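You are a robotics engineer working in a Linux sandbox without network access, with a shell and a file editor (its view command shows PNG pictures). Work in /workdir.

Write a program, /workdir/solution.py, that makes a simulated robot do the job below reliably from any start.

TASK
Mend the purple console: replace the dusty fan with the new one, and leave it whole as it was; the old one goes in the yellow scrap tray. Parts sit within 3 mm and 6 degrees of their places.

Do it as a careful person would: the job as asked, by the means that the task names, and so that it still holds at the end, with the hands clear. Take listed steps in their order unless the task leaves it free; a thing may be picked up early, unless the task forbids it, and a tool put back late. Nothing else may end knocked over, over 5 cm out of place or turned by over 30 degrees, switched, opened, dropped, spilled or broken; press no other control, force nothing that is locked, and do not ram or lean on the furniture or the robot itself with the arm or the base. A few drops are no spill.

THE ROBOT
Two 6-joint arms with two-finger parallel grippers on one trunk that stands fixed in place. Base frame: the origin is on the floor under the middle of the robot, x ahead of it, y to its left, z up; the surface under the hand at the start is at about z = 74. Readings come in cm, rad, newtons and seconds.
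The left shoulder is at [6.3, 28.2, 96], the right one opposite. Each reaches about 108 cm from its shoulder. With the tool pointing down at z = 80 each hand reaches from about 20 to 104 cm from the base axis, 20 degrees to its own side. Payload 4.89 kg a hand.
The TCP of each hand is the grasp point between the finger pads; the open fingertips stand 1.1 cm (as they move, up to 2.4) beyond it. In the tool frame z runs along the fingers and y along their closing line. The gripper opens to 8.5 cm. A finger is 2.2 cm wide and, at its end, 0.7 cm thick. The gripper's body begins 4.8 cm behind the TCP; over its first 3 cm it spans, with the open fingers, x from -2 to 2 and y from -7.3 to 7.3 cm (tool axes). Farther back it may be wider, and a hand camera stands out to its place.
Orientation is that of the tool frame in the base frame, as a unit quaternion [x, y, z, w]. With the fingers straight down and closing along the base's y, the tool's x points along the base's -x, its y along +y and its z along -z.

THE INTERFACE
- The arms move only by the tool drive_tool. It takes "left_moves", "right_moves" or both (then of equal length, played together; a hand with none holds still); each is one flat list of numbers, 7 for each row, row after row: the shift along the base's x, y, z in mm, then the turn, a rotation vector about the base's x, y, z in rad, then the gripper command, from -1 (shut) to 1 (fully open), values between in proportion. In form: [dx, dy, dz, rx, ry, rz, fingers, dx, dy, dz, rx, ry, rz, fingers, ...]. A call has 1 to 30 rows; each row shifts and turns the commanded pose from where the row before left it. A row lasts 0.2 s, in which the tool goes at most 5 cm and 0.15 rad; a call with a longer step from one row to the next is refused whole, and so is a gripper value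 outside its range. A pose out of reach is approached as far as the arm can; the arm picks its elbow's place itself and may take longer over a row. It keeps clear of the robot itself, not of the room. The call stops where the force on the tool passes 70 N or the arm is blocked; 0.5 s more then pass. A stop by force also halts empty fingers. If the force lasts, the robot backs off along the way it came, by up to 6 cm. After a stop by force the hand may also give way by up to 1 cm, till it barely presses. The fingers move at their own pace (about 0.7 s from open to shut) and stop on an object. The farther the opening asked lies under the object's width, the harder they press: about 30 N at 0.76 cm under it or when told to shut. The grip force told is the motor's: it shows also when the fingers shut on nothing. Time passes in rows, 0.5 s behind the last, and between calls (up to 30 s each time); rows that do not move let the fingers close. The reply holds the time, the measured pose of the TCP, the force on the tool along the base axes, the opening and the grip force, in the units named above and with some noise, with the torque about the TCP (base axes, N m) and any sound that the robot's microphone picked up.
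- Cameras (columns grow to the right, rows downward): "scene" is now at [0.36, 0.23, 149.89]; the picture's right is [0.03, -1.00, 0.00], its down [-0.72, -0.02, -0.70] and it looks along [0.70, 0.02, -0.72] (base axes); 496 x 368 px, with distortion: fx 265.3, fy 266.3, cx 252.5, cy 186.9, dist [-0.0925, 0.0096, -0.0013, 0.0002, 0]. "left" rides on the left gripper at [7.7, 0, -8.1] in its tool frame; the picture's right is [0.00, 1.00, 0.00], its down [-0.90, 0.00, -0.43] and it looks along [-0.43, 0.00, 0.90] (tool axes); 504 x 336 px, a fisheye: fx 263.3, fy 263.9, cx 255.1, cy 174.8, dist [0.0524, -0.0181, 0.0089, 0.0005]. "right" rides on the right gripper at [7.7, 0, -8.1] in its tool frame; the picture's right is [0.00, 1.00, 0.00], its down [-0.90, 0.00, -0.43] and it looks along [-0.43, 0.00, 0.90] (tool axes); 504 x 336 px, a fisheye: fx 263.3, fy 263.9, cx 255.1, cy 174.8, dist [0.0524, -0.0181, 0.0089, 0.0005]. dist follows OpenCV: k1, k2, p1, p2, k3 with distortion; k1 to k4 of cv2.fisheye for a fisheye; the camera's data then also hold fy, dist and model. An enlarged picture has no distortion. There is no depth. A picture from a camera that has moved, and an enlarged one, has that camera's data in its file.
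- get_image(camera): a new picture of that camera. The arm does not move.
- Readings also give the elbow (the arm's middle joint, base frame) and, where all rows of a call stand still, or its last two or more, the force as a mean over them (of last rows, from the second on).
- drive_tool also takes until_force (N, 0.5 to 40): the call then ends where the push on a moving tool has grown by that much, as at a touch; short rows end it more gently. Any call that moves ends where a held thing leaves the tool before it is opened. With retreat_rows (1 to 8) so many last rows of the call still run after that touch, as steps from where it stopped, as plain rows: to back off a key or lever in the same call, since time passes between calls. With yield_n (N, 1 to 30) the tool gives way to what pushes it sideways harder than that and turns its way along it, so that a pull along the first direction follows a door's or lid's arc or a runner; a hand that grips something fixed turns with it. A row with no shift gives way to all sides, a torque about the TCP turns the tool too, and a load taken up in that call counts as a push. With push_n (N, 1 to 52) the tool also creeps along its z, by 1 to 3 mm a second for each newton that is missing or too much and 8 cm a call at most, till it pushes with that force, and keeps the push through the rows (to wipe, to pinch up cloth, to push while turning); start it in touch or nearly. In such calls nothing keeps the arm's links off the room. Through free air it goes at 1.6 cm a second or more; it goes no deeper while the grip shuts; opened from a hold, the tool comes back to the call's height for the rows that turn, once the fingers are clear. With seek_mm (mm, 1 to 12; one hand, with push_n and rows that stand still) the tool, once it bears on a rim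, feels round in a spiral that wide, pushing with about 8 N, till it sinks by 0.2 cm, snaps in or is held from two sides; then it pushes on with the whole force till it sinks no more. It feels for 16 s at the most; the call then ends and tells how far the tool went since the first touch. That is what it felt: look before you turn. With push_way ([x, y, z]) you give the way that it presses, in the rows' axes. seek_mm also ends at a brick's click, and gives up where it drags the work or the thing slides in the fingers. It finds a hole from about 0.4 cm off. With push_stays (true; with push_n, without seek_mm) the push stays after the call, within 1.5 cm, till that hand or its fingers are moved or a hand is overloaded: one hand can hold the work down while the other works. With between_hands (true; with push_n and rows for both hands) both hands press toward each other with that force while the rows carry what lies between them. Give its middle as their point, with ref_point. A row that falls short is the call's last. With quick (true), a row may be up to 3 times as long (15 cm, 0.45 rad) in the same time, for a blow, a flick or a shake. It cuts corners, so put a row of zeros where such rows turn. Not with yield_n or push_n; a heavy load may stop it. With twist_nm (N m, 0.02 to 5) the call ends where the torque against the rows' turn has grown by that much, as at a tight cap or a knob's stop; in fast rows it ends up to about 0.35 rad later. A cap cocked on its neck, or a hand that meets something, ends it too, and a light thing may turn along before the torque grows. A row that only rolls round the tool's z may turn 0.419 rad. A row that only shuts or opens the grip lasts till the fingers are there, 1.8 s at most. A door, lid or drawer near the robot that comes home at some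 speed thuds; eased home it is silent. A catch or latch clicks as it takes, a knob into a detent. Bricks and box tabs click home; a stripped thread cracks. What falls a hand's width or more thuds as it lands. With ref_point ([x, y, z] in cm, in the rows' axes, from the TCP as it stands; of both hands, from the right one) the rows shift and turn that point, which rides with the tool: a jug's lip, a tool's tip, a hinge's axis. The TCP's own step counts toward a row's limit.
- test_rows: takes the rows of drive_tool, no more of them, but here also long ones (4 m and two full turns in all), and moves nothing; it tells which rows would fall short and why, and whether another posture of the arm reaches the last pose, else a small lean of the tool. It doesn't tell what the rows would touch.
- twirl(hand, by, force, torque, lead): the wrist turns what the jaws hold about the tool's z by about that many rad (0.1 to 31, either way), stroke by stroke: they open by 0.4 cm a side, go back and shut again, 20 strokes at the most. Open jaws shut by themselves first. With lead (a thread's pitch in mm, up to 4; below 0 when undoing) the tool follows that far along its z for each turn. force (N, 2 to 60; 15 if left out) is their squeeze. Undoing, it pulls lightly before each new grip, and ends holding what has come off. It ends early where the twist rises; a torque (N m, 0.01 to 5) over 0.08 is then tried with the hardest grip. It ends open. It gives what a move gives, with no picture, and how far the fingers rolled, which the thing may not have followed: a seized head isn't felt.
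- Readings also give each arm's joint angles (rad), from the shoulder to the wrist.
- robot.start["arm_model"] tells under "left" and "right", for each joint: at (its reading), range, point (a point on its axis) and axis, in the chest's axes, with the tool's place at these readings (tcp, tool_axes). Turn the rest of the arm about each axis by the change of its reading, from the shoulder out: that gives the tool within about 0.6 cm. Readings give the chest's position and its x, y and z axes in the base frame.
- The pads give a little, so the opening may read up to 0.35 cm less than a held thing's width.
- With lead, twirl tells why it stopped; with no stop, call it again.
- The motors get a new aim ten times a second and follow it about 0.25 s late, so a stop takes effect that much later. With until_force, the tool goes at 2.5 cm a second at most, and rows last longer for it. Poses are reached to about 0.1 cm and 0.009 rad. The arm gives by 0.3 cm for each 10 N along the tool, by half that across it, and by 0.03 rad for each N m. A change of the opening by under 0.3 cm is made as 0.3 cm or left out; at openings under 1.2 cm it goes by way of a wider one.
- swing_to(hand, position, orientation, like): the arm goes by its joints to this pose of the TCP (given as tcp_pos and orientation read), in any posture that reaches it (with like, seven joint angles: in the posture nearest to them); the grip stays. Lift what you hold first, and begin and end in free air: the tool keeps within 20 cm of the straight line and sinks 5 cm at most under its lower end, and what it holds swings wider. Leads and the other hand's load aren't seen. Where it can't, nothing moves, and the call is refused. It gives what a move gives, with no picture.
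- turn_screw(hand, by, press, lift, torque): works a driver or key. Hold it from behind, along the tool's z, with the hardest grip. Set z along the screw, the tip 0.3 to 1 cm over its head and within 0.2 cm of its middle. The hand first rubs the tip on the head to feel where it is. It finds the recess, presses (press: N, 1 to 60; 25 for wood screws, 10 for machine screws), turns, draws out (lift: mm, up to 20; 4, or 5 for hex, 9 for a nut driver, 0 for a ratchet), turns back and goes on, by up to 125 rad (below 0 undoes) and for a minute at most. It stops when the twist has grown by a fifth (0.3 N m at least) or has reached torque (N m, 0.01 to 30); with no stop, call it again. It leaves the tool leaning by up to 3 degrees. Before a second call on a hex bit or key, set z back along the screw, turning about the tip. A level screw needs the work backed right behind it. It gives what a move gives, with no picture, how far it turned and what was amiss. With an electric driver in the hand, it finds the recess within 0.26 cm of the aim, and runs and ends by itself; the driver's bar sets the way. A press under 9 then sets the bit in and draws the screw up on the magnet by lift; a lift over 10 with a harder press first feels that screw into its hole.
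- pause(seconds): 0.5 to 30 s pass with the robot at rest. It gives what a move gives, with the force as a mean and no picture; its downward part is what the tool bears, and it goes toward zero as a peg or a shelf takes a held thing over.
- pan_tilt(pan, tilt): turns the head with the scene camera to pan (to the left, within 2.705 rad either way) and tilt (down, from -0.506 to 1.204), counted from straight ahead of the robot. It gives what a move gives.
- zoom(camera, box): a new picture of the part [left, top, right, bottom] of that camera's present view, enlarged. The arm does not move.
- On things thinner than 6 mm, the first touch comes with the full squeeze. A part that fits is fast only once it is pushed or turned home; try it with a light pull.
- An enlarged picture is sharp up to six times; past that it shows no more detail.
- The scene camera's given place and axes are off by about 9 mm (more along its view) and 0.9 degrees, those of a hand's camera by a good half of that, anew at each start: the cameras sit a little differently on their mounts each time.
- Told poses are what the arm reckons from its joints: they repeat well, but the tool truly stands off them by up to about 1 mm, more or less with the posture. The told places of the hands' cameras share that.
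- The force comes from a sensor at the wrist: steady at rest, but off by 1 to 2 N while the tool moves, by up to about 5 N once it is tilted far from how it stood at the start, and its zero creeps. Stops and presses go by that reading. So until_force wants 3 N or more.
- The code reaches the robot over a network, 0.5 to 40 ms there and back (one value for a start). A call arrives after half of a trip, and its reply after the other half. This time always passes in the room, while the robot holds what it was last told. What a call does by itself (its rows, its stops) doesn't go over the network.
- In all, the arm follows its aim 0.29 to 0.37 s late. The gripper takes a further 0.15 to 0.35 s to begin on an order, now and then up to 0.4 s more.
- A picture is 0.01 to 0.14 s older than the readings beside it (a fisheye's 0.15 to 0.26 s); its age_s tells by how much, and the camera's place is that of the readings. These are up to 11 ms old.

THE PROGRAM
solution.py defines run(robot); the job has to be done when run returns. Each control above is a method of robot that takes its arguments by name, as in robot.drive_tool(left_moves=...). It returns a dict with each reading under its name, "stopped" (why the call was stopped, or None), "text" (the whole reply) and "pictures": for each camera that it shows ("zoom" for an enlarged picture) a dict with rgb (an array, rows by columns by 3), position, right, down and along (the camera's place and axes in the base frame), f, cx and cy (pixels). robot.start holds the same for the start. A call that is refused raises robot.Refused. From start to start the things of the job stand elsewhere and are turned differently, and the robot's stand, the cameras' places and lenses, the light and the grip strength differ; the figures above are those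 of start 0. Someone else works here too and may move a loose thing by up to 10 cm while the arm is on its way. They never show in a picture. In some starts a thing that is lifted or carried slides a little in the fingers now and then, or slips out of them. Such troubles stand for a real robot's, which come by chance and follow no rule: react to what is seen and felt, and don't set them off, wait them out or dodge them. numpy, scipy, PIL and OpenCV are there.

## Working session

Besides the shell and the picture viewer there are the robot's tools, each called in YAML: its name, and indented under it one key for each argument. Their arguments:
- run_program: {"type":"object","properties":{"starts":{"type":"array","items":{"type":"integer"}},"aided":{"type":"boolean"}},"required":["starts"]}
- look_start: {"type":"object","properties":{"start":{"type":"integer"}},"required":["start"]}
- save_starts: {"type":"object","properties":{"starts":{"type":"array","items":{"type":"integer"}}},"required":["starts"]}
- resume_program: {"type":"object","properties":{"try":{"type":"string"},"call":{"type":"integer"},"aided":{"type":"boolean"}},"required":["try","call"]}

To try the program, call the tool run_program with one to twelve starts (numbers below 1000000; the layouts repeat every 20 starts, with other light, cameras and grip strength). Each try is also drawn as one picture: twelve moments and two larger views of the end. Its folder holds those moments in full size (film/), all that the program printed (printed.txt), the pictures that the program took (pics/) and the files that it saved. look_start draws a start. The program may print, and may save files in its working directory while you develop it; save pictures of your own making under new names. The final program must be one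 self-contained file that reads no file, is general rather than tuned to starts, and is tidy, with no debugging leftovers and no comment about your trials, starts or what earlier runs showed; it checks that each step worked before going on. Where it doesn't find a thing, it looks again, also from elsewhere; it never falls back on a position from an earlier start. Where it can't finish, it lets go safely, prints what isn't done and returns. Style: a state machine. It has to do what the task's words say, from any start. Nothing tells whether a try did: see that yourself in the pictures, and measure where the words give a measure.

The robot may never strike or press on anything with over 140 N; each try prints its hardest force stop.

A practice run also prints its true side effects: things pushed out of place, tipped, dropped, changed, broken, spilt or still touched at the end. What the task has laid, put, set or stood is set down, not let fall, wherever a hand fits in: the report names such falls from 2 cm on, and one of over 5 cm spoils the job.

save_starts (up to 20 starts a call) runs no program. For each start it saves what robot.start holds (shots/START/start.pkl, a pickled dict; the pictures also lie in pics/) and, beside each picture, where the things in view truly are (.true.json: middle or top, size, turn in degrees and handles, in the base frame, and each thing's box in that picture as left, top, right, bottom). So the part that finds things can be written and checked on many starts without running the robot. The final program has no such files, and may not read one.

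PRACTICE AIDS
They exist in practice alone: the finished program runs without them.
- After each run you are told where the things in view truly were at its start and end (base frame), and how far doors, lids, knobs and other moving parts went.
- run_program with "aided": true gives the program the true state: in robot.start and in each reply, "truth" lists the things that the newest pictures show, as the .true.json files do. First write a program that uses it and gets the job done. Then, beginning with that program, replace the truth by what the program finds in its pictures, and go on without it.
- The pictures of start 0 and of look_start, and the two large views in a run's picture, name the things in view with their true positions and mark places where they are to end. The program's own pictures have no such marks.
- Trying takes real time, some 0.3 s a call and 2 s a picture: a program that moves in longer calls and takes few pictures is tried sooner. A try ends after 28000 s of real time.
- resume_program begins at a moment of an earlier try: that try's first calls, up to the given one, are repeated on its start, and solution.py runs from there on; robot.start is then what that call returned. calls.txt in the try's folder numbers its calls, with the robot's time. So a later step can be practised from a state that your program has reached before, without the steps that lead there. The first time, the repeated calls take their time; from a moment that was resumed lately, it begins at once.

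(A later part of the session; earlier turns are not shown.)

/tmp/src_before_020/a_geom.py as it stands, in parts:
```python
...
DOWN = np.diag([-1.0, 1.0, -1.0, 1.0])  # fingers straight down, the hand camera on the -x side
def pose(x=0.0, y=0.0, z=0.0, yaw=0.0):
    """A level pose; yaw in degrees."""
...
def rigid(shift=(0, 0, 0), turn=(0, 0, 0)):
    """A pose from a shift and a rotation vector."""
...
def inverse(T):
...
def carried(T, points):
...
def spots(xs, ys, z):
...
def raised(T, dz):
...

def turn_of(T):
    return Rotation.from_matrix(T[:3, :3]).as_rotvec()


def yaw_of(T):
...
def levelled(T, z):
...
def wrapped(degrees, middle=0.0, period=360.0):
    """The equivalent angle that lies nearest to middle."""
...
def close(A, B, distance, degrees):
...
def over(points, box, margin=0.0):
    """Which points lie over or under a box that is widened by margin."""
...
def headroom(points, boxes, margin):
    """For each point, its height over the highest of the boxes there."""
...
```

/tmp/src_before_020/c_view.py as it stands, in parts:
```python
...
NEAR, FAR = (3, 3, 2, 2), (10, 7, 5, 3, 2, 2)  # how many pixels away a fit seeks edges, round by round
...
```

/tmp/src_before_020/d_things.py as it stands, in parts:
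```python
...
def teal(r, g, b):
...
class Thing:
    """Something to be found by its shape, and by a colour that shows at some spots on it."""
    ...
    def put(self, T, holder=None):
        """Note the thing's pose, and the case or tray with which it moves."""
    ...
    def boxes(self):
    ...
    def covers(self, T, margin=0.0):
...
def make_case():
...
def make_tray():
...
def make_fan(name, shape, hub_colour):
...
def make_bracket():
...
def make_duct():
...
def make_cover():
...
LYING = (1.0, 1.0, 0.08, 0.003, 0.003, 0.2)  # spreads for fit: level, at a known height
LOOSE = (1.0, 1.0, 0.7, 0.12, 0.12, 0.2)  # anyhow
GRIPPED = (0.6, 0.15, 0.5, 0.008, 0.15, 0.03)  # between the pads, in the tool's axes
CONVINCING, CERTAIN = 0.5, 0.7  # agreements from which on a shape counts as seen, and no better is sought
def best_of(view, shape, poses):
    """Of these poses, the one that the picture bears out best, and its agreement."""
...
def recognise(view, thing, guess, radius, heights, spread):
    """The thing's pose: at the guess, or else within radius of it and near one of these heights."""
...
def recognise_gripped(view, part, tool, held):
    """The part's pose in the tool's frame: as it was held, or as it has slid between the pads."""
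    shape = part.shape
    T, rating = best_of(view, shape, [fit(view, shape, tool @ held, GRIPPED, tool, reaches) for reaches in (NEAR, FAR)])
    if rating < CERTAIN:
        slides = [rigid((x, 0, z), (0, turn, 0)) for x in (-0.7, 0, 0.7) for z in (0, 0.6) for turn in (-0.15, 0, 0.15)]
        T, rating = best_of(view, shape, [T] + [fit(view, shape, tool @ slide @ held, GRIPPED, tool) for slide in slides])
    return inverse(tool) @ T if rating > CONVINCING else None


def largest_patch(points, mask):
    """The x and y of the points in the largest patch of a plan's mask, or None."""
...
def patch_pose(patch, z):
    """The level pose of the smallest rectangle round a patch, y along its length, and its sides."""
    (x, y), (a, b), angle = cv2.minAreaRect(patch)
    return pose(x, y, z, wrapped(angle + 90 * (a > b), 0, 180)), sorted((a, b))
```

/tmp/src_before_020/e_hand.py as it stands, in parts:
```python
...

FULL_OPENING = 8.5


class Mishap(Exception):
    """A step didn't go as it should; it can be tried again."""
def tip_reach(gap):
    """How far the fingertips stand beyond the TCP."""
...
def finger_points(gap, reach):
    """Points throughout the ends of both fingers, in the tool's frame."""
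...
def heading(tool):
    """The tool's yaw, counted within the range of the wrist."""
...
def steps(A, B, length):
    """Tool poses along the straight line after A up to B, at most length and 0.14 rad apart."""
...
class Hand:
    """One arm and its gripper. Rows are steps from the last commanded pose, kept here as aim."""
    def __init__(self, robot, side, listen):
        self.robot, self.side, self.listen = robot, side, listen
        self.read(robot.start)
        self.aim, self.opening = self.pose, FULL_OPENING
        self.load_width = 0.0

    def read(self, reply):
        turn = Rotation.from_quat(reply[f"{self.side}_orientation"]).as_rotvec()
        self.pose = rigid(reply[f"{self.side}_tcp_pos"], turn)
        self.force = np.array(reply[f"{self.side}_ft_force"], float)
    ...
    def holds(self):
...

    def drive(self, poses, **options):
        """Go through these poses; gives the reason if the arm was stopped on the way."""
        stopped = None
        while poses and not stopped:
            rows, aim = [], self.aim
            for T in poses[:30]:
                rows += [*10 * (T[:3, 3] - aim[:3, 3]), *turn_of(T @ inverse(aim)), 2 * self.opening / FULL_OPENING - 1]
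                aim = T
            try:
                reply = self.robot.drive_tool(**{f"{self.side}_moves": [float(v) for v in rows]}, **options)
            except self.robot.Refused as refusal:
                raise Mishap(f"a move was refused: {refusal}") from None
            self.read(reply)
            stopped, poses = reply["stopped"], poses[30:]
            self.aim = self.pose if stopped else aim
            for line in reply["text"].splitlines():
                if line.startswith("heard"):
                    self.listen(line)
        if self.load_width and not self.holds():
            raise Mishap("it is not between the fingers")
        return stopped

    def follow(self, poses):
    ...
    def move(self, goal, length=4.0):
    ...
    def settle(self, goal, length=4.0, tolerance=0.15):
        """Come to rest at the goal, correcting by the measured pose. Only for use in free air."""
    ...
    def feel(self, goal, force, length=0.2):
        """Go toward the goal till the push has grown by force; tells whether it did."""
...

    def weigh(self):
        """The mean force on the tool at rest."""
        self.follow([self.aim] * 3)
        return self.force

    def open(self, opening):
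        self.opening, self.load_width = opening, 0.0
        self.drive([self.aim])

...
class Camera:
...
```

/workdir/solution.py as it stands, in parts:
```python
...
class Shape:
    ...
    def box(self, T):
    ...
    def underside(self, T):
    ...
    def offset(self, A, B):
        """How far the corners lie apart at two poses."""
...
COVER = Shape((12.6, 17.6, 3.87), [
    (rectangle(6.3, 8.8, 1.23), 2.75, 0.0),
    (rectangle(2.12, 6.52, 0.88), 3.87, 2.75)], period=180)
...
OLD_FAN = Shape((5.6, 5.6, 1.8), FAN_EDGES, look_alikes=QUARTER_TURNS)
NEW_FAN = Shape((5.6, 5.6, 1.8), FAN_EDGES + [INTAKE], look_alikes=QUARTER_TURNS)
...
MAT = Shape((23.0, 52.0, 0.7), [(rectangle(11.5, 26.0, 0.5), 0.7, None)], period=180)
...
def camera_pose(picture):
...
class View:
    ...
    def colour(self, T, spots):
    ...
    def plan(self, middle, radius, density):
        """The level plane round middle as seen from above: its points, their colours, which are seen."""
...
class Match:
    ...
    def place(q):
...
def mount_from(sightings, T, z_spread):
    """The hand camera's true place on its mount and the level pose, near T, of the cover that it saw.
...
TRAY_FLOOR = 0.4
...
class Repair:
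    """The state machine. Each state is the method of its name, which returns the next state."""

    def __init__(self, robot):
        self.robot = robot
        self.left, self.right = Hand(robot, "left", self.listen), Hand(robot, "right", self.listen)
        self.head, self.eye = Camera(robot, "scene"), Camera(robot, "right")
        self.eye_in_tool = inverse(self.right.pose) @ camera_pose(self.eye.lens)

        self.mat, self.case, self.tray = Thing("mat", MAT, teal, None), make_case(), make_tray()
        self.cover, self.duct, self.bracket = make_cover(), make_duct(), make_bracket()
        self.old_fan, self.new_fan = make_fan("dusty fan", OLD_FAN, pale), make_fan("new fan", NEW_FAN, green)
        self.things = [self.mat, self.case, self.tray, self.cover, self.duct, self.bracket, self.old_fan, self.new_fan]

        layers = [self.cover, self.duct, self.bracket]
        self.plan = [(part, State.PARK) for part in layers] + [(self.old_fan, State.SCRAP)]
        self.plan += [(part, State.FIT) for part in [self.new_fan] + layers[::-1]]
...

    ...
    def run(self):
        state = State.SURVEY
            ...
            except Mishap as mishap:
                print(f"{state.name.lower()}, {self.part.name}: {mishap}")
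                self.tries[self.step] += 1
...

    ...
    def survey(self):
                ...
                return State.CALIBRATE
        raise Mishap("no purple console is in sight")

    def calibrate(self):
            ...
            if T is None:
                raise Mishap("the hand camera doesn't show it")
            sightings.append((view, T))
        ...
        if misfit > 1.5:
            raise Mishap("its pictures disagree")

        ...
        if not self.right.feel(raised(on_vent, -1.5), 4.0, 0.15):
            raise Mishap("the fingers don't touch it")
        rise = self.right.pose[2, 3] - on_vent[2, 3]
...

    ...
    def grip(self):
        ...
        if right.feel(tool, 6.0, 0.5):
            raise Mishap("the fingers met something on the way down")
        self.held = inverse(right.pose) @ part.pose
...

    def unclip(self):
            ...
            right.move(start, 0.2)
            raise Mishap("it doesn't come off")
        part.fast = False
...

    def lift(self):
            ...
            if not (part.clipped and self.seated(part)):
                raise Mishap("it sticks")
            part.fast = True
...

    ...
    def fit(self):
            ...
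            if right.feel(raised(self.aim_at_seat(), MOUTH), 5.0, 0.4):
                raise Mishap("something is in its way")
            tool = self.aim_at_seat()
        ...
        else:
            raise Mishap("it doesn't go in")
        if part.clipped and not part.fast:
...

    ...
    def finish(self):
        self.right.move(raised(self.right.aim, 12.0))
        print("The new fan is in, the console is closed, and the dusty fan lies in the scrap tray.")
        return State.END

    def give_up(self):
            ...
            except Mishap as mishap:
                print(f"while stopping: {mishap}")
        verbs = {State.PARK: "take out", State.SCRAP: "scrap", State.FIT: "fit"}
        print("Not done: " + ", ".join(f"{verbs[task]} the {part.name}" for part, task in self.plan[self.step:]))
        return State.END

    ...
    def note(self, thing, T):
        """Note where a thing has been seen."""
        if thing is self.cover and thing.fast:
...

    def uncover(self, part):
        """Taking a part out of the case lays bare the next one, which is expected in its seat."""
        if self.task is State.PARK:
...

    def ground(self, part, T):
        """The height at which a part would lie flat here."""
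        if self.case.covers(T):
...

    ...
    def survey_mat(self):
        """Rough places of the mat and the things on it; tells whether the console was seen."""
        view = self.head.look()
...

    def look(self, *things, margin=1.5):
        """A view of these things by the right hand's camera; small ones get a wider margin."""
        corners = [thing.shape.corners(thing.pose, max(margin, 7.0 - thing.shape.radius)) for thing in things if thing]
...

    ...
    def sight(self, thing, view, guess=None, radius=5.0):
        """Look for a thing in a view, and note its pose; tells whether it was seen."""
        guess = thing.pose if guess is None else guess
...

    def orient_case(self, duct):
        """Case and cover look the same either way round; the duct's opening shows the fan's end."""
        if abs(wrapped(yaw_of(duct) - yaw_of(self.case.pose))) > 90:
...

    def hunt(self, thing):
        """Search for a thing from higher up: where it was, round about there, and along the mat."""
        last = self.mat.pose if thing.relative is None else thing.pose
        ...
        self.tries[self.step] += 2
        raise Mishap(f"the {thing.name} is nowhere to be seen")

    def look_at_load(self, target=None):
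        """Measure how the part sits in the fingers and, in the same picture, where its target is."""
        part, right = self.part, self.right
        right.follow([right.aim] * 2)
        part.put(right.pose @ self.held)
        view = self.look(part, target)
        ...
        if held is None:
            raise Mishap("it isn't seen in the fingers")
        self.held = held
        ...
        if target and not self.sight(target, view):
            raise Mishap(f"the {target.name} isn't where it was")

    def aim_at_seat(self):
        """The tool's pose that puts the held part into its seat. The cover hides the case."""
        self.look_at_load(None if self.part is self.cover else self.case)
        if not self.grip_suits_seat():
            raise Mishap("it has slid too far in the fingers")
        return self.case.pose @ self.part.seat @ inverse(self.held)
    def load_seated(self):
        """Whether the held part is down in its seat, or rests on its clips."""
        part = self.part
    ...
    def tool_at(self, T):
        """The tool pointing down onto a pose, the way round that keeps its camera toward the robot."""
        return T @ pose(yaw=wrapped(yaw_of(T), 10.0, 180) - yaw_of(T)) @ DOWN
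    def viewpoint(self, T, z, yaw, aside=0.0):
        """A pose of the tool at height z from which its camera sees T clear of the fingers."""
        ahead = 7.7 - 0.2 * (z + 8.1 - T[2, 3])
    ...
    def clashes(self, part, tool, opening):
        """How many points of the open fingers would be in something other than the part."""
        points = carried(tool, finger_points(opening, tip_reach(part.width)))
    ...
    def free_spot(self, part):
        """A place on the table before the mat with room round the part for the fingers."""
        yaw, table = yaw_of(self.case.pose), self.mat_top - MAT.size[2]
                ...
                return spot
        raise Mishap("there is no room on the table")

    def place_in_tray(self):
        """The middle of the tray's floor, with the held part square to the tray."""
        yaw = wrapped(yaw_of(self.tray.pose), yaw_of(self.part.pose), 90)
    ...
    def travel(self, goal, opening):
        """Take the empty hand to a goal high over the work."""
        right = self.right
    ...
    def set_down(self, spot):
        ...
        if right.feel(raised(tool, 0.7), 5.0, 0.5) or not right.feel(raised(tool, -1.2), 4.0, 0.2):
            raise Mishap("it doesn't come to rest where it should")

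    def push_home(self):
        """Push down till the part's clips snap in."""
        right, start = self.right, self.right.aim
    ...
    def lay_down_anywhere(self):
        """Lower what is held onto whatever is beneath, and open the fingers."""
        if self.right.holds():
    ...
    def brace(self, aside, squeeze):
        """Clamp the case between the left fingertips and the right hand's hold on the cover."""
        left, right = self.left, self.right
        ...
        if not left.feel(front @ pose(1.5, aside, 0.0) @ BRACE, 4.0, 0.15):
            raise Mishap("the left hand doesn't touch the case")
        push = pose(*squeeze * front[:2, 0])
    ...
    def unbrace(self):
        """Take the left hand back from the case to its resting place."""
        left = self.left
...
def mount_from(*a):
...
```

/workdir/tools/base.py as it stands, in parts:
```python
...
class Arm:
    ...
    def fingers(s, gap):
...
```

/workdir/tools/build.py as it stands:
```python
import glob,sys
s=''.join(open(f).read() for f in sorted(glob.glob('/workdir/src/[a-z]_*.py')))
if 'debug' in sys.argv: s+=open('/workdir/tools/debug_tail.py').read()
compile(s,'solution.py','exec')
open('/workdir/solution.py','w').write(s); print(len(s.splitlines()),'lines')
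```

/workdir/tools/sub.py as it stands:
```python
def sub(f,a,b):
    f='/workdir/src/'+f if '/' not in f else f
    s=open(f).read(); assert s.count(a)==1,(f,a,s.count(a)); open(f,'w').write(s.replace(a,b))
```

```bash
cd /workdir && cat > src/z_job.py <<'EOF'


# -------------------------------------------------------------------------------------------------
# The job
# -------------------------------------------------------------------------------------------------

TABLE_HEIGHT = 74.0  # roughly; a touch on the cover gives the true heights
LEFT_REST = pose(42.0, 48.0, 104.0) @ DOWN
RIGHT_ASIDE = pose(45.0, -40.0, 104.0) @ DOWN
TRAVEL_HEIGHT = 11.0  # of the empty hand's TCP over the mat
HOVER = 3.0  # from this far over its grip a part is inspected
CLEARANCE = 1.2  # of a carried part over what it passes
MOUTH = 1.0  # at this height over its seat a part touches nothing yet
BURDEN = 4.0  # N: more than any part weighs, and less than the case does
TRIES = 10  # for each step

# The left fingertips, leaning by 30 degrees, against the front of the case, in the case's frame.
BRACE = pose(-8.25, 0.0, 2.65) @ rigid(turn=(0, np.radians(-30), 0)) @ DOWN
BRACE_OPENING = 5.0

# Yaw, sideways shift and height of the right hand's looks at the cover that calibrate its camera.
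CALIBRATION_LOOKS = [(0, 0, 17), (0, 6, 9), (0, -6, 9), (90, -6, 14), (90, 5, 9)]


class State(Enum):
    SURVEY = auto()     # find the mat and what stands on it with the scene camera
    CALIBRATE = auto()  # measure the console, and how the hand camera sits on its mount
    PREPARE = auto()    # make sure of where the step's part is to go
    LOCATE = auto()     # find the part and bring the hand over it
    INSPECT = auto()    # see from close by whether the step is done
    GRIP = auto()
    UNCLIP = auto()     # pull a clipped part off
    LIFT = auto()
    PARK = auto()       # lay the part on the table
    SCRAP = auto()      # lay it in the tray
    FIT = auto()        # set it into the case
    PRESS = auto()      # push a part that sits in place into its clips
    RECOVER = auto()
    FINISH = auto()
    GIVE_UP = auto()
    END = auto()


class Repair:
    """The state machine. Each state is the method of its name, which returns the next state."""

    def __init__(self, robot):
        self.robot = robot
        self.left, self.right = Hand(robot, "left", self.listen), Hand(robot, "right", self.listen)
        self.head, self.eye = Camera(robot, "scene"), Camera(robot, "right")
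        self.eye_in_tool = inverse(self.right.pose) @ camera_pose(self.eye.lens)

        self.mat, self.case, self.tray = Thing("mat", MAT, teal, None), make_case(), make_tray()
        self.cover, self.duct, self.bracket = layers = [make_cover(), make_duct(), make_bracket()]
        self.old_fan, self.new_fan = make_fan("dusty fan", OLD_FAN, pale), make_fan("new fan", NEW_FAN, green)
        self.things = [self.case, self.tray, *layers, self.old_fan, self.new_fan]

        self.plan = [(part, State.PARK) for part in layers] + [(self.old_fan, State.SCRAP)]
        self.plan += [(part, State.FIT) for part in [self.new_fan] + layers[::-1]]
        self.step, self.tries = 0, [0] * len(self.plan)
        self.mat_top = TABLE_HEIGHT + MAT.size[2]
        self.held = None  # the gripped part's pose in the tool's frame
        self.unloaded = 0.0  # the upward force that the empty hand read before its grip
        self.calibrated = self.pressed = False

    @property
    def part(self):
        return self.plan[self.step][0]

    @property
    def task(self):
        return self.plan[self.step][1]

    def run(self):
        state = State.SURVEY
        while state is not State.END:
            try:
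                state = getattr(self, state.name.lower())()
            except Mishap as mishap:
                print(f"{state.name.lower()}, {self.part.name}: {mishap}")
                state = self.retry(State.RECOVER)

    def retry(self, state):
        self.tries[self.step] += 1
        return state if self.tries[self.step] < TRIES else State.GIVE_UP

    def listen(self, sounds):
        for word in sounds.replace(",", " ").split():
            if self.part.clipped and word in ("snap", "pop"):
                self.part.fast = word == "snap"

    # ----- The states -----

    def survey(self):
        self.left.move(LEFT_REST)
        for pan in (None, 0.0, 0.5, -0.5):
            if pan is not None:
                self.right.move(RIGHT_ASIDE)
                self.robot.pan_tilt(pan=pan, tilt=0.8)
            if self.survey_mat():
                return State.CALIBRATE
        raise Mishap("no purple console is in sight")

    def calibrate(self):
        cover, sightings = self.cover, []
        for yaw, aside, height in CALIBRATION_LOOKS:
            self.travel(self.viewpoint(cover.pose, cover.pose[2, 3] + COVER.face + height, yaw, aside), 0.0)
            view = self.look(cover, margin=2.5 if sightings else 5.0)
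            view.blinds = self.right.boxes()
            T = recognise(view, cover, cover.pose, 6.0, cover.pose[2, 3] + np.arange(-2.0, 2.1), LOOSE)
            if T is None:
                raise Mishap("the hand camera doesn't show it")
            sightings.append((view, T))
            self.eye.mount, T, misfit = mount_from(sightings, cover.pose, 0.2)
            cover.put(T)
        if misfit > 1.5:
            raise Mishap("its pictures disagree")

        on_vent = self.tool_at(cover.pose @ pose(z=COVER.size[2] + tip_reach(0.0), yaw=90))
        self.right.settle(raised(on_vent, 1.5))
        if not self.right.feel(raised(on_vent, -1.5), 4.0, 0.15):
            raise Mishap("the fingers don't touch it")
        rise = self.right.pose[2, 3] - on_vent[2, 3]
        self.eye.mount, T, _ = mount_from(sightings, raised(cover.pose, rise), 0.001)
        self.mat_top = T[2, 3] - cover.seat[2, 3]
        self.mat.put(levelled(self.mat.pose, self.table_top))
        self.note(cover, T)
        self.calibrated = True
        return State.PREPARE

    def prepare(self):
        target = {State.SCRAP: self.tray, State.FIT: self.case}.get(self.task)
        if self.in_view(target) and not target.trusted:
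            self.hunt(target)
        return State.LOCATE

    def locate(self):
        part = self.part
        if part.relative is None:
            self.hunt(part)
        for _ in range(4):
            tool, opening = self.best_grip()
            self.travel(self.standoff(tool), opening)
            holder = self.in_view(part.holder)
            view = self.look(part, holder, margin=2.0 if part.trusted else 4.0)
            holder_lost = holder and not self.sight(holder, view)
            if self.sight(part, view):
                self.hover(*self.best_grip())
                return State.INSPECT
            self.hunt(holder if holder_lost else part)
        raise Mishap("it isn't seen from close by")

    def inspect(self):
        part = self.part
        holder = self.in_view(part.holder) if self.task is State.FIT else None
        view = self.look(part, holder)
        if holder:
            self.sight(holder, view)
        if not self.sight(part, view):
            raise Mishap("it isn't under the hand")
        if self.step_done():
            return self.advance()
        if self.task is State.FIT and self.seated() and not self.pressed:
            return State.PRESS
        return State.GRIP

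    def grip(self):
        part, right = self.part, self.right
        tool, opening = self.best_grip()
        self.hover(tool, opening)
        self.unloaded, self.pressed = right.force[2], False
        if right.feel(tool, 6.0, 0.5):
            raise Mishap("the fingers met something on the way down")
        self.held = inverse(right.pose) @ part.pose
        right.grip(part.width)
        return State.UNCLIP if part.fast else State.LIFT

    def unclip(self):
        part, right = self.part, self.right
        start, tries = right.aim, self.tries[self.step]
        if part is self.cover:
            self.brace(aside=(0.0, 4.0, -4.0)[tries % 3], squeeze=min(0.3 + 0.1 * tries, 0.6))
        for _ in range(8):
            right.move(raised(right.aim, 0.15))
            if not part.fast:
                break
        if part.fast and self.burdened():
            right.move(start, 0.2)
            raise Mishap("it doesn't come off")
        part.fast = False
        if part is self.cover:
            right.move(at_height(start, right.aim[2, 3]))
            self.unbrace()
        return State.LIFT

    def lift(self):
        part, right = self.part, self.right
        from_case, start = part.holder is self.case, right.aim
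        if all(right.feel(raised(start, MOUTH), 5.0, 0.3) for _ in range(3)) or self.burdened():
            right.move(start, 0.3)
            if not (part.clipped and self.seated()):
                raise Mishap("it sticks")
            part.fast = True
            return self.retry(State.UNCLIP if self.task is State.PARK else self.let_go())
        self.uncover()
        self.look_at_load()
        if self.task is State.FIT and (from_case or not self.grip_suits_seat()):
            return State.PARK
        return self.task

    def park(self):
        spot = self.free_spot()
        self.carry(spot)
        self.look_at_load()
        self.set_down(spot)
        state = self.let_go()
        if self.task is State.FIT:
            # What lies under this part in the case may have been disturbed: see to that again.
            state = self.retry(State.PREPARE)
            self.step -= 1
        return state

    def scrap(self):
        self.carry(self.place_in_tray())
        self.look_at_load(self.tray)
        if self.set_down(self.place_in_tray()) > 0.8:
            raise Mishap("it doesn't reach the tray's floor")
        return self.let_go()

    def fit(self):
        part, right = self.part, self.right
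        self.carry(self.case.pose @ part.seat)
        # Feeling round can shift the case, which then can't be seen under the cover: that gets one go.
        for _ in range(1 if part is self.cover else 3):
            if right.feel(raised(self.aim_at_seat(), MOUTH), 5.0, 0.4):
                raise Mishap("something is in its way")
            tool = self.aim_at_seat()
            right.settle(raised(tool, MOUTH), tolerance=0.05)
            right.feel(raised(tool, -0.5), 4.0, 0.15)
            if self.load_seated():
                break
            right.seek(8.0, 4.0)
            if self.load_seated():
                break
            right.move(raised(right.aim, MOUTH), 0.5)
        else:
            raise Mishap("it doesn't go in")
        if part.clipped and not part.fast:
            self.push_home()
        return self.let_go()

    def press(self):
        part = self.part
        on_top = part.pose @ pose(z=part.shape.size[2] + tip_reach(0.0), yaw=part.grips[0][2])
        self.right.open(0.0)
        self.right.settle(raised(self.tool_at(on_top), 0.8))
        self.pressed = True
        if self.right.feel(raised(self.right.aim, -1.3), 4.0, 0.15):
            self.push_home()
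        return State.LOCATE

    def recover(self):
        part, right = self.part, self.right
        self.unbrace()
        if not self.calibrated:
            right.move(raised(right.aim, 5.0))
            return State.SURVEY
        right.read(self.robot.pause(seconds=0.5))
        if right.holds() and not part.fast:
            right.feel(raised(right.aim, MOUTH), 8.0, 0.3)
            self.look_at_load()
            return State.PARK
        if right.holds():
            self.let_go()
        elif right.load_width:
            self.note_laid()
            right.load_width = 0.0
            right.drive([right.aim @ pose(z=-HOVER)])
        part.trusted = False
        return State.PREPARE

    def finish(self):
        self.withdraw()
        print("The new fan is in, the console is closed, and the dusty fan lies in the scrap tray.")
        return State.END

    def give_up(self):
        for action in (self.unbrace, self.lay_down_anywhere, self.withdraw):
            try:
                action()
            except Mishap as mishap:
                print(f"while stopping: {mishap}")
        verbs = {State.PARK: "take out", State.SCRAP: "scrap", State.FIT: "fit"}
        print("Not done: " + ", ".join(f"{verbs[task]} the {part.name}" for part, task in self.plan[self.step:]))
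        return State.END

    # ----- What is known -----

    @property
    def table_top(self):
        return self.mat_top - MAT.size[2]

    def advance(self):
        if self.step + 1 == len(self.plan):
            return State.FINISH
        self.step, self.pressed = self.step + 1, False
        return State.PREPARE

    def step_done(self):
        part = self.part
        if self.task is State.PARK:
            return not self.case.covers(part.pose, part.shape.radius) and part.holder is None
        if self.task is State.SCRAP:
            return self.tray.covers(part.pose, -2.0) and part.pose[2, 3] < self.mat_top + TRAY_FLOOR + 0.4
        return self.seated() and part.fast == part.clipped

    def seated(self):
        return self.part.shape.offset(self.part.pose, self.case.pose @ self.part.seat) < 0.3

    def burdened(self):
        """Whether the hand bears more than the part alone."""
        return self.unloaded - self.right.weigh()[2] > BURDEN

    def in_view(self, thing):
        """The thing, unless it is the case with the cover on it."""
        return None if thing is self.cover.holder is self.case else thing

    def note(self, thing, T):
        """Note where a thing has been seen."""
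        if thing is self.cover and thing.fast:
            self.case.put(levelled(T, self.mat_top))
        holders = [h for h in (self.case, self.tray) if isinstance(thing, Part) and h.covers(T)]
        thing.put(T, *holders[:1])
        thing.trusted = True

    def note_laid(self):
        """A part that has left the fingers is expected to lie flat under them."""
        T = self.right.pose @ self.held
        self.note(self.part, levelled(T, self.ground(self.part, T)))

    def uncover(self):
        """Taking a part out of the case lays bare the next one, which is expected in its seat."""
        if self.task is State.PARK:
            beneath = self.plan[self.step + 1][0]
            if beneath.relative is None:
                beneath.put(self.case.pose @ beneath.seat, self.case)

    def ground(self, part, T):
        """The height at which a part would lie flat here."""
        if self.case.covers(T):
            return self.mat_top + part.seat[2, 3]
        if self.tray.covers(T):
            return self.mat_top + TRAY_FLOOR
        return min((self.mat_top, self.table_top), key=lambda z: abs(z - T[2, 3]))

    def obstacles(self):
        """The boxes of the table and of all that stands on it, but for the step's part."""
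        table = (pose(z=self.table_top), np.array([-200, -200, -5]), np.array([200, 200, 0]))
        return [table] + [box for thing in [self.mat] + self.things if thing is not self.part for box in thing.boxes()]

    # ----- Looking -----

    def survey_mat(self):
        """Rough places of the mat and the things on it; tells whether the console was seen."""
        view = self.head.look()
        points, image, seen = view.plan(np.array([70.0, 0.0, self.mat_top]), 60.0, 2)
        mask = teal(*image.transpose(2, 0, 1)) & seen
        patch = largest_patch(points, cv2.dilate(mask.astype(np.uint8), None))
        if patch is None or not 30 < patch_pose(patch, 0.0)[1] < 70:
            return False
        self.mat.put(patch_pose(patch, self.table_top)[0])
        view = self.head.look(view.told, MAT.corners(self.mat.pose, 10.0))
        for thing, z in ((self.cover, self.cover.seat[2, 3]), (self.tray, 0.0), (self.new_fan, 0.0)):
            middle = np.array([*self.mat.pose[:2, 3], self.mat_top + z + 0.7 * thing.shape.face])
            points, image, seen = view.plan(middle, MAT.radius, 6)
            mask = thing.colour(*image.transpose(2, 0, 1)) & seen & over(points, MAT.box(self.mat.pose))
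            patch, thing.relative = largest_patch(points, mask), None
            if patch is not None:
                T = patch_pose(patch, self.mat_top + z)[0]
                thing.put(T if thing is self.cover else pose(*T[:3, 3], yaw_of(self.mat.pose)))
        return self.cover.relative is not None

    def look(self, *things, margin=1.5):
        """A view of these things by the right hand's camera; small ones get a wider margin."""
        corners = [t.shape.corners(t.pose, max(margin, 7.0 - t.shape.radius)) for t in things if t]
        return self.eye.look(self.right.pose @ self.eye_in_tool, np.vstack(corners))

    def blinds(self, thing):
        others = [t for t in self.things if t is not thing and (t.trusted or t.holder is thing)]
        return self.right.boxes() + [box for other in others for box in other.boxes()]

    def sight(self, thing, view, guess=None, radius=5.0):
        """Look for a thing in a view, and note its pose; tells whether it was seen."""
        guess = thing.pose if guess is None else guess
        view.blinds = self.blinds(thing)
        if not isinstance(thing, Part):
            T = recognise(view, thing, levelled(guess, self.mat_top), radius, [self.mat_top], LYING)
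        else:
            T = recognise(view, thing, guess, radius, self.mat_top + np.arange(-0.7, 5.0, 0.9), LOOSE)
            if T is not None and thing.shape.offset(T, levelled(T, self.ground(thing, T))) < 0.2:
                T = fit(view, thing.shape, levelled(T, self.ground(thing, T)), LYING, reaches=(4, 3, 2))
        if T is None:
            thing.trusted = False
            return False
        if thing is self.duct and self.task is State.PARK and thing.holder and not thing.trusted:
            self.orient_case(T)
        self.note(thing, T)
        return True

    def orient_case(self, duct):
        """Case and cover look the same either way round; the duct's opening shows the fan's end."""
        if abs(wrapped(yaw_of(duct) - yaw_of(self.case.pose))) > 90:
            self.case.put(self.case.pose @ pose(yaw=180))
            self.cover.put(self.cover.pose @ pose(yaw=180))

    def hunt(self, thing):
        """Search for a thing from higher up: where it was, round about there, and along the mat."""
        last = self.mat.pose if thing.relative is None else thing.pose
        places = [(last, 0, 0, 0), (last, 0, 0, 90), (last, 0, 13, 0), (last, 0, -13, 0), (last, -13, 0, 0)]
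        places += [(self.mat.pose, x, y, 0) for x in (0, -20) for y in (-18, 0, 18)]
        far_edge = MAT.corners(self.mat.pose)[:, 0].max()
        for T, x, y, yaw in places:
            guess = pose(min(T[0, 3] + x, far_edge - 7.0), T[1, 3] + y, self.mat_top, yaw_of(last))
            self.travel(self.viewpoint(guess, self.mat_top + 20.0, yaw), FULL_OPENING)
            area = carried(guess, spots((-14, 14), (-14, 14), 0.0))
            if self.sight(thing, self.eye.look(self.right.pose @ self.eye_in_tool, area), guess, 13.0):
                return
        self.tries[self.step] += 3
        raise Mishap(f"the {thing.name} is nowhere to be seen")

    def look_at_load(self, target=None):
        """Measure how the part sits in the fingers and, in the same picture, where its target is.

        Tells whether the part was made out; if not, it is taken to sit as it did before.
        """
        part, right = self.part, self.right
        right.follow([right.aim] * 2)
        part.put(right.pose @ self.held)
        view = self.look(part, target)
        view.blinds = right.boxes()
        held = recognise_gripped(view, part, right.pose, self.held)
        if held is not None:
            self.held = held
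            part.put(right.pose @ held)
        if target and not self.sight(target, view):
            raise Mishap(f"the {target.name} isn't where it was")
        return held is not None

    def look_at_seat(self):
        """Measure the held part, and the case unless the cover hides it."""
        if not self.look_at_load(None if self.part is self.cover else self.case):
            raise Mishap("it isn't seen in the fingers")

    def aim_at_seat(self):
        """The tool's pose that puts the held part into its seat."""
        self.look_at_seat()
        if not self.grip_suits_seat():
            raise Mishap("it has slid too far in the fingers")
        return self.case.pose @ self.part.seat @ inverse(self.held)

    def load_seated(self):
        """Whether the held part is down in its seat, or rests on its clips."""
        self.look_at_seat()
        part, seat = self.part, self.case.pose @ self.part.seat
        if part is self.cover and close(part.pose, seat, 1.5, 6.0):
            seat = levelled(part.pose, seat[2, 3])  # only in its seat does it lie so low and so level
        rest = 0.12 if part.clipped and not part.fast else 0.0
        if part.shape.offset(part.pose, raised(seat, rest)) > 0.25:
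            return False
        if part is self.cover:
            self.case.put(seat @ inverse(part.seat))
        return True

    # ----- Choosing poses -----

    def tool_at(self, T):
        """The tool pointing down onto a pose, the way round that keeps its camera toward the robot."""
        middle = np.clip(heading(self.right.aim), 2.0, 18.0)
        return T @ pose(yaw=wrapped(yaw_of(T), middle, 180) - yaw_of(T)) @ DOWN

    def viewpoint(self, T, z, yaw, aside=0.0):
        """A pose of the tool at height z from which its camera sees T clear of the fingers."""
        ahead = 7.7 - 0.2 * (z + 8.1 - T[2, 3])
        return self.right.within_reach(pose(T[0, 3], T[1, 3], z, yaw) @ pose(ahead, aside) @ DOWN, T)

    def standoff(self, tool):
        return self.right.within_reach(tool @ pose(z=-max(6.0, self.mat_top + TRAVEL_HEIGHT - tool[2, 3])), tool)

    def holding_at(self, T):
        """The tool's pose that holds the part at T, or as near to that as the arm reaches."""
        return self.right.within_reach(T @ inverse(self.held), T)

    def clashes(self, tool, opening):
        """How many points of the open fingers would be in something other than the part."""
        points = carried(tool, finger_points(opening, tip_reach(self.part.width)))
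        return int(np.sum(headroom(points, self.obstacles(), 0.1) < -0.12))

    def best_grip(self):
        """The tool's pose at the part, and the opening, that leave the fingers most room."""
        part, options = self.part, []
        for x, y, yaw in part.grips:
            for rise, play in ((0.0, 1.3), (0.0, 0.7), (0.3, 0.7)):
                tool = self.tool_at(part.pose @ pose(x, y, part.tips + rise + tip_reach(part.width), yaw))
                options.append((self.right.within_reach(tool, part.pose), part.width + play))
        return min(options, key=lambda option: self.clashes(*option))

    def grip_suits_seat(self):
        tool = self.case.pose @ self.part.seat @ inverse(self.held)
        return -tool[2, 2] > np.cos(np.radians(15)) and not self.clashes(tool, self.part.width + 0.5)

    def free_spot(self):
        """A place on the table before the mat with room round the part for the fingers."""
        part, yaw = self.part, yaw_of(self.case.pose)
        front = MAT.corners(self.mat.pose)[:, 0].min() - 2.5 - part.shape.corners(pose(yaw=yaw))[:, 0].max()
        shifts = sorted(((x, y) for x in (0, -4, -8) for y in range(-30, 31, 2)), key=lambda s: abs(s[1]) - 3 * s[0])
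        taken = [thing.shape.box(thing.pose) for thing in self.things if thing is not part and thing.boxes()]
        for x, y in shifts:
            spot = pose(front + x, self.case.pose[1, 3] + part.aside + y, self.table_top, yaw)
            free = not any(over(part.shape.underside(spot), box, 3.0).any() for box in taken)
            if free and abs(spot[1, 3] - self.mat.pose[1, 3]) < MAT.size[1] / 2 + 3:
                return spot
        raise Mishap("there is no room on the table")

    def place_in_tray(self):
        """The middle of the tray's floor, with the held part square to the tray."""
        yaw = wrapped(yaw_of(self.tray.pose), yaw_of(self.part.pose), 90)
        return pose(self.tray.pose[0, 3], self.tray.pose[1, 3], self.mat_top + TRAY_FLOOR, yaw)

    # ----- Moving -----

    def travel(self, goal, opening):
        """Take the empty hand to a goal high over the work."""
        right = self.right
        low = self.mat_top + TRAVEL_HEIGHT - right.aim[2, 3]
        if low > 0.5:
            right.move(right.aim @ pose(z=-low), 2.5)
        right.opening = opening
        right.settle(goal)

    def hover(self, tool, opening):
        """Bring the open fingers to rest just over a grip."""
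        right, goal = self.right, tool @ pose(z=-HOVER)
        if not close(goal, at_height(right.aim, goal[2, 3]), 1.5, 15.0):
            self.travel(self.standoff(tool), opening)
        right.opening = opening
        right.settle(goal, tolerance=0.07)

    def withdraw(self):
        self.right.move(self.right.aim @ pose(z=-12.0))

    def carry(self, goal):
        """Take the held part over a goal, at a clearance over whatever is beneath.

        Between the table and the mat it goes round a corner, so as to pass over nothing else.
        """
        right, part = self.right, self.part
        near, far = sorted((part.pose, goal), key=lambda T: T[0, 3])
        corner = [pose(near[0, 3], far[1, 3], 0.0, yaw_of(goal))] if far[0, 3] - near[0, 3] > 12.0 else []
        path = [right.aim]
        for station in corner + [goal]:
            path += steps(path[-1], self.holding_at(levelled(station, part.pose[2, 3])), 2.0)
        load = np.vstack([part.shape.underside(self.held), finger_points(part.width, tip_reach(part.width))[::7]])
        obstacles = self.obstacles()
        needed = np.array([T[2, 3] + CLEARANCE - headroom(carried(T, load), obstacles, 1.5).min() for T in path])
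        rows_apart = np.abs(np.subtract.outer(np.arange(len(path)), np.arange(len(path))))
        heights = np.max(needed - 2.0 * np.maximum(rows_apart - 1, 0), axis=1)
        heights[0] = max(heights[0], path[0][2, 3])
        path = [at_height(T, z) for T, z in zip(path, heights)]
        right.move(path[0], 1.5)
        right.follow([T for A, B in zip(path, path[1:]) for T in steps(A, B, 3.0)])

    def set_down(self, spot):
        """Lower the held part onto a spot till it touches; gives how much too early it did."""
        right, tool = self.right, self.holding_at(spot)
        tool = raised(tool, spot[2, 3] - self.part.shape.underside(tool @ self.held)[:, 2].min())
        if not right.feel(raised(tool, 0.7), 5.0, 0.5) and not right.feel(raised(tool, -2.0), 4.0, 0.2):
            raise Mishap("it doesn't come to rest")
        return right.pose[2, 3] - tool[2, 3]

    def push_home(self):
        """Push down till the part's clips snap in."""
        right, start = self.right, self.right.aim
        for force in (26.0, 40.0):
            right.feel(raised(start, -0.035 * force - 0.4), force, 0.12)
            right.move(at_height(start, right.pose[2, 3]), 0.3)
            if self.part.fast:
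                return

    def let_go(self):
        """Open the fingers as far as there is room, and draw them back to look at the part."""
        part, right = self.part, self.right
        self.note_laid()
        right.open(part.width + (0.6 if self.clashes(right.pose, part.width + 1.1) else 1.1))
        goal = right.aim @ pose(z=-HOVER)
        right.follow(steps(right.aim, goal, 1.5) + [goal, goal])
        return State.INSPECT

    def lay_down_anywhere(self):
        """Lower what is held onto whatever is beneath, and open the fingers."""
        if self.right.holds():
            self.right.feel(raised(self.right.aim, -10.0), 4.0, 0.3)
            self.let_go()

    def brace(self, aside, squeeze):
        """Clamp the case between the left fingertips and the right hand's hold on the cover."""
        left, right = self.left, self.right
        front = levelled(self.case.pose, self.mat_top)
        front = front @ pose(yaw=wrapped(yaw_of(front), 0, 180) - yaw_of(front))
        left.opening = BRACE_OPENING
        left.move(front @ pose(-10.0, aside, 12.0) @ BRACE)
        left.move(front @ pose(-3.5, aside, 3.0) @ BRACE)
        left.settle(front @ pose(-1.5, aside, 0.0) @ BRACE, 1.0, 0.08)
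        if not left.feel(front @ pose(1.5, aside, 0.0) @ BRACE, 4.0, 0.15):
            raise Mishap("the left hand doesn't touch the case")
        push = pose(*squeeze * front[:2, 0])
        left.move(push @ left.aim)
        right.move(inverse(push) @ right.aim)

    def unbrace(self):
        """Take the left hand back from the case to its resting place."""
        left = self.left
        if left.aim[2, 3] < self.mat_top + 8.0:
            left.move(pose(x=-1.5) @ left.aim, 0.75)
            left.move(pose(-9.0, 0.0, 12.0) @ left.aim)
        if not close(left.aim, LEFT_REST, 1.0, 5.0):
            left.move(LEFT_REST)


def run(robot):
    Repair(robot).run()
EOF
cat > /tmp/x.py <<'EOF'
import sys; sys.path.insert(0,'/workdir/tools')
from sub import sub
sub('a_geom.py','''def turn_of(T):''','''def at_height(T, z):
    return raised(T, z - T[2, 3])


def turn_of(T):''')
sub('e_hand.py','''FULL_OPENING = 8.5
''','''FULL_OPENING = 8.5
WRIST = 24.2  # from the middle of the wrist to the TCP
REACH = 90.5  # from the arm's first joint to the middle of the wrist, with a little to spare
''')
sub('e_hand.py','''        self.load_width = 0.0

    def read''','''        self.load_width = 0.0
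        first_joint = robot.start["arm_model"][side]["point"][0]
        self.shoulder = robot.start["chest position"] + np.dot(first_joint, robot.start["chest axes"])

    def read''')
sub('e_hand.py','''    def drive(self, poses, **options):''','''    def within_reach(self, tool, pivot):
        """The tool's pose, leant about a pivot toward the shoulder as far as the arm's length calls for."""
        middle = pivot[:3, 3]
        axis = np.cross(middle - self.shoulder, (0.0, 0.0, 1.0))
        for angle in np.radians(np.arange(31)):
            leant = rigid(middle, angle * axis / np.linalg.norm(axis)) @ rigid(-middle) @ tool
            if np.linalg.norm(carried(leant, (0.0, 0.0, -WRIST)) - self.shoulder) < REACH:
                break
        return leant

    def drive(self, poses, **options):''')
sub('e_hand.py','''    def weigh(self):''','''    def seek(self, force, millimetres):
        """Push down on a rim, and feel round in a spiral for the way in."""
        self.drive([self.aim] * 3, push_n=force, seek_mm=millimetres)
        self.aim = self.pose

    def weigh(self):''')
sub('e_hand.py','''                rows += [*10 * (T[:3, 3] - aim[:3, 3]), *turn_of(T @ inverse(aim)), 2 * self.opening / FULL_OPENING - 1]
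''','''                rows += [*10 * (T[:3, 3] - aim[:3, 3]), *turn_of(T @ inverse(aim)), fingers]
''')
sub('e_hand.py','''        stopped = None
        while''','''        stopped, fingers = None, 2 * self.opening / FULL_OPENING - 1
        while''')
sub('d_things.py','''along its length, and its sides."""''','''along its length, and that length."""''')
sub('d_things.py','''0, 180)), sorted((a, b))''','''0, 180)), max(a, b)''')
sub('d_things.py','''    shape = part.shape
    T, rating = best_of(view, shape, [fit(view, shape, tool @ held, GRIPPED, tool, reaches) for reaches in (NEAR, FAR)])
    if rating < CERTAIN:
        slides = [rigid((x, 0, z), (0, turn, 0)) for x in (-0.7, 0, 0.7) for z in (0, 0.6) for turn in (-0.15, 0, 0.15)]
        T, rating = best_of(view, shape, [T] + [fit(view, shape, tool @ slide @ held, GRIPPED, tool) for slide in slides])
''','''    shape, guess = part.shape, tool @ held
    T, rating = best_of(view, shape, [fit(view, shape, guess, GRIPPED, tool, reaches) for reaches in (NEAR, FAR)])
    if rating < CERTAIN:
        poses = [fit(view, shape, tool @ rigid((x, 0, z), (0, turn, 0)) @ held, GRIPPED, tool)
                 for x in (-0.7, 0, 0.7) for z in (0, 0.6) for turn in (-0.15, 0, 0.15)]
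        T, rating = best_of(view, shape, [T, fit(view, shape, guess, LOOSE)] + poses)
''')
EOF
python3 /tmp/x.py && python3 tools/build.py debug && awk 'length>120{print FILENAME": "FNR}' src/*.py; python3 -m pyflakes solution.py 2>&1 | head
```

```text
1506 lines
python3.13: No module named pyflakes
```

```bash
cd /workdir && cat > /tmp/x.py <<'EOF'
import sys; sys.path.insert(0,'/workdir/tools')
from sub import sub
f='z_job.py'
sub(f,'''        if right.holds():
            self.let_go()
        elif right.load_width:
            self.note_laid()
            right.load_width = 0.0
            right.drive([right.aim @ pose(z=-HOVER)])
        part.trusted = False
''','''        self.release()
        part.trusted = False
''')
sub(f,'''(self.unbrace, self.lay_down_anywhere, self.withdraw)''','''(self.unbrace, self.release, self.withdraw)''')
sub(f,'''    def note_laid(self):
        """A part that has left the fingers is expected to lie flat under them."""
        T = self.right.pose @ self.held
        self.note(self.part, levelled(T, self.ground(self.part, T)))

''','')
sub(f,'''        part, right = self.part, self.right
        self.note_laid()
        right.open(part.width + (0.6 if self.clashes(right.pose, part.width + 1.1) else 1.1))
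        goal = right.aim @ pose(z=-HOVER)
        right.follow(steps(right.aim, goal, 1.5) + [goal, goal])
        return State.INSPECT

    def lay_down_anywhere(self):
        """Lower what is held onto whatever is beneath, and open the fingers."""
        if self.right.holds():
            self.right.feel(raised(self.right.aim, -10.0), 4.0, 0.3)
            self.let_go()
''','''        part, right = self.part, self.right
        T = right.pose @ self.held
        self.note(part, levelled(T, self.ground(part, T)))
        right.open(right.gap + (0.6 if self.clashes(right.pose, right.gap + 1.1) else 1.1))
        goal = right.aim @ pose(z=-HOVER)
        right.drive(steps(right.aim, goal, 1.5) + [goal, goal])
        return State.INSPECT

    def release(self):
        """End a grip. Whatever is between the fingers is first lowered onto what is beneath."""
        right = self.right
        if right.load_width:
            right.load_width = 0.0
            if right.gap > 0.3:
                right.feel(raised(right.aim, -10.0), 4.0, 0.3)
            self.let_go()
''')
sub(f,'''        middle = np.clip(heading(self.right.aim), 2.0, 18.0)
''','''        middle = 9.0 + 0.08 * heading(self.right.aim)  # in doubt, the way round that it is now
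''')
sub('e_hand.py','''        self.opening, self.load_width = opening, 0.0''','''        self.opening, self.load_width = min(opening, FULL_OPENING), 0.0''')
EOF
python3 /tmp/x.py && python3 tools/build.py debug && cat > tools/end.py <<'EOF'
# judge the end state of runs from their result files:  end.py 020
import sys,glob,os
for d in sorted(glob.glob(f'/workdir/runs/{sys.argv[1]}*')): print(d, os.listdir(d))
EOF
python3 tools/end.py 019_start4
```

```text
1500 lines
/workdir/runs/019_start4 ['log.txt', 'film', 'calls.txt', 'solution.py', 'rec.pkl', 'printed.txt', 'pics', 'film.png']
```

run_program:
  starts: [7,10]
  aided: true

```text
start 7: the program ran to its end; ended at 333 s after 253 calls; force stops 0; side effects: none; picture: runs/020_start7/film.png
truly, at the start (base frame, cm): new fan middle [73.5, -19.0, 75.6], turned 160.0 degrees; console cover middle [79.5, -2.0, 78.5], turned -90.0 degrees; scrap top [79.5, 16.2, 75.1], turned -90.0 degrees; console case middle [79.5, -2.0, 76.6], turned -90.0 degrees; work tray middle [79.5, -2.0, 74.3], turned -90.0 degrees; yellow scrap tray middle [79.5, 16.2, 76.0], turned -90.0 degrees
truly, at the end (base frame, cm): new fan middle [79.6, 1.1, 76.2], turned -90.0 degrees; console cover middle [79.6, -2.5, 78.5], turned -90.0 degrees; dusty fan middle [79.3, 16.2, 76.0], turned -90.0 degrees; scrap top [79.5, 16.2, 75.1], turned -90.0 degrees; console case middle [79.6, -2.5, 76.6], turned -90.0 degrees; work tray middle [79.5, -2.0, 74.3], turned -90.0 degrees; console leaflet middle [103.7, 0.2, 87.3], turned -92.0 degrees; yellow scrap tray middle [79.5, 16.2, 76.0], turned -90.0 degrees
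The new fan is in, the console is closed, and the dusty fan lies in the scrap tray.
t 333.0 calls 253 pics 58

start 10: the program ran to its end; ended at 322 s after 247 calls; force stops 0; side effects: none; picture: runs/020_start10/film.png
truly, at the start (base frame, cm): new fan middle [72.7, -25.6, 75.6], turned -17.0 degrees; console cover middle [79.5, -7.0, 78.5], turned -90.0 degrees; scrap top [79.5, 11.2, 75.1], turned -90.0 degrees; yellow scrap tray middle [79.5, 11.2, 76.0], turned -90.0 degrees; console case middle [79.5, -7.0, 76.6], turned -90.0 degrees; work tray middle [79.5, -7.0, 74.3], turned -90.0 degrees
truly, at the end (base frame, cm): new fan middle [79.7, -3.5, 76.2], turned -91.0 degrees; console cover middle [79.7, -7.1, 78.5], turned -90.0 degrees; dusty fan middle [79.5, 11.4, 76.0], turned -90.0 degrees; scrap top [79.5, 11.2, 75.1], turned -90.0 degrees; console case middle [79.7, -7.1, 76.6], turned -90.0 degrees; work tray middle [79.5, -7.0, 74.3], turned -90.0 degrees; yellow scrap tray middle [79.5, 11.2, 76.0], turned -90.0 degrees; console leaflet middle [104.4, -11.6, 87.3], turned -88.0 degrees
The new fan is in, the console is closed, and the dusty fan lies in the scrap tray.
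t 321.9 calls 247 pics 56
```

View /workdir/runs/020_start7/film.png

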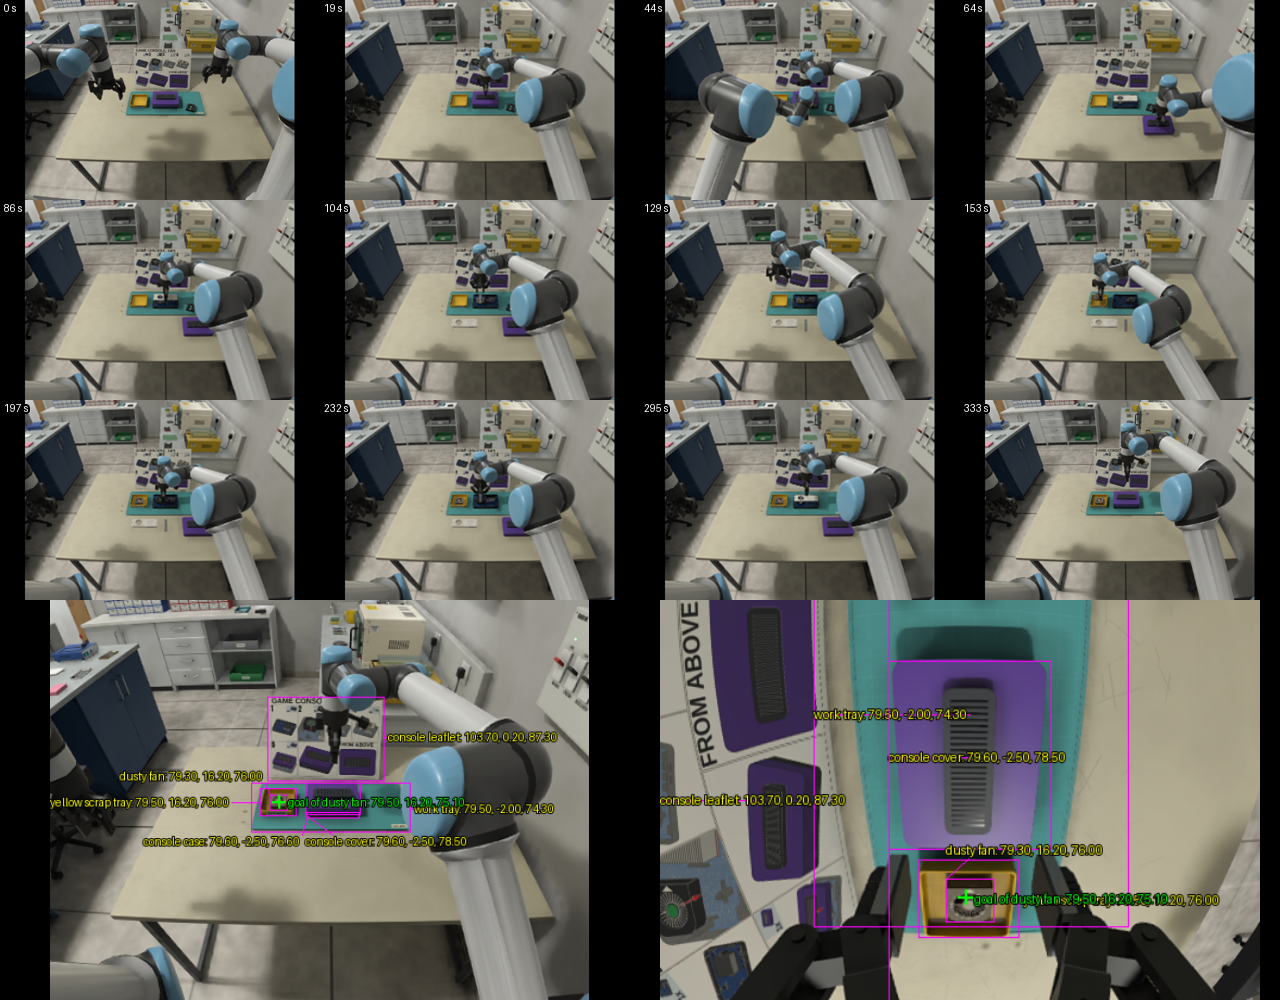

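```bash
cd /workdir && grep -l -i leaflet -r --include=*.txt --include=*.py --include=*.md . 2>/dev/null | head; ls view | head -40; ls runs/002_start0/pics | head -30; grep -c . runs/020_start7/log.txt; grep -E "MISHAP" runs/020_*/log.txt
```

```text
./tools/base.py
./runs/015_start0/solution.py
./runs/017_start10/solution.py
./runs/017_start0/solution.py
./runs/008_start0/solution.py
./runs/006_start0/solution.py
./runs/009_start0/solution.py
./runs/011_start0/solution.py
./runs/014_start0/solution.py
a.png
b.png
m.png
000_left.json
000_left.png
000_right.json
000_right.png
000_scene.json
000_scene.png
001_zoom.json
001_zoom.png
002_zoom.json
002_zoom.png
003_zoom.json
003_zoom.png
004_zoom.json
004_zoom.png
005_zoom.json
005_zoom.png
006_zoom.json
006_zoom.png
007_zoom.json
007_zoom.png
008_zoom.json
008_zoom.png
336
```

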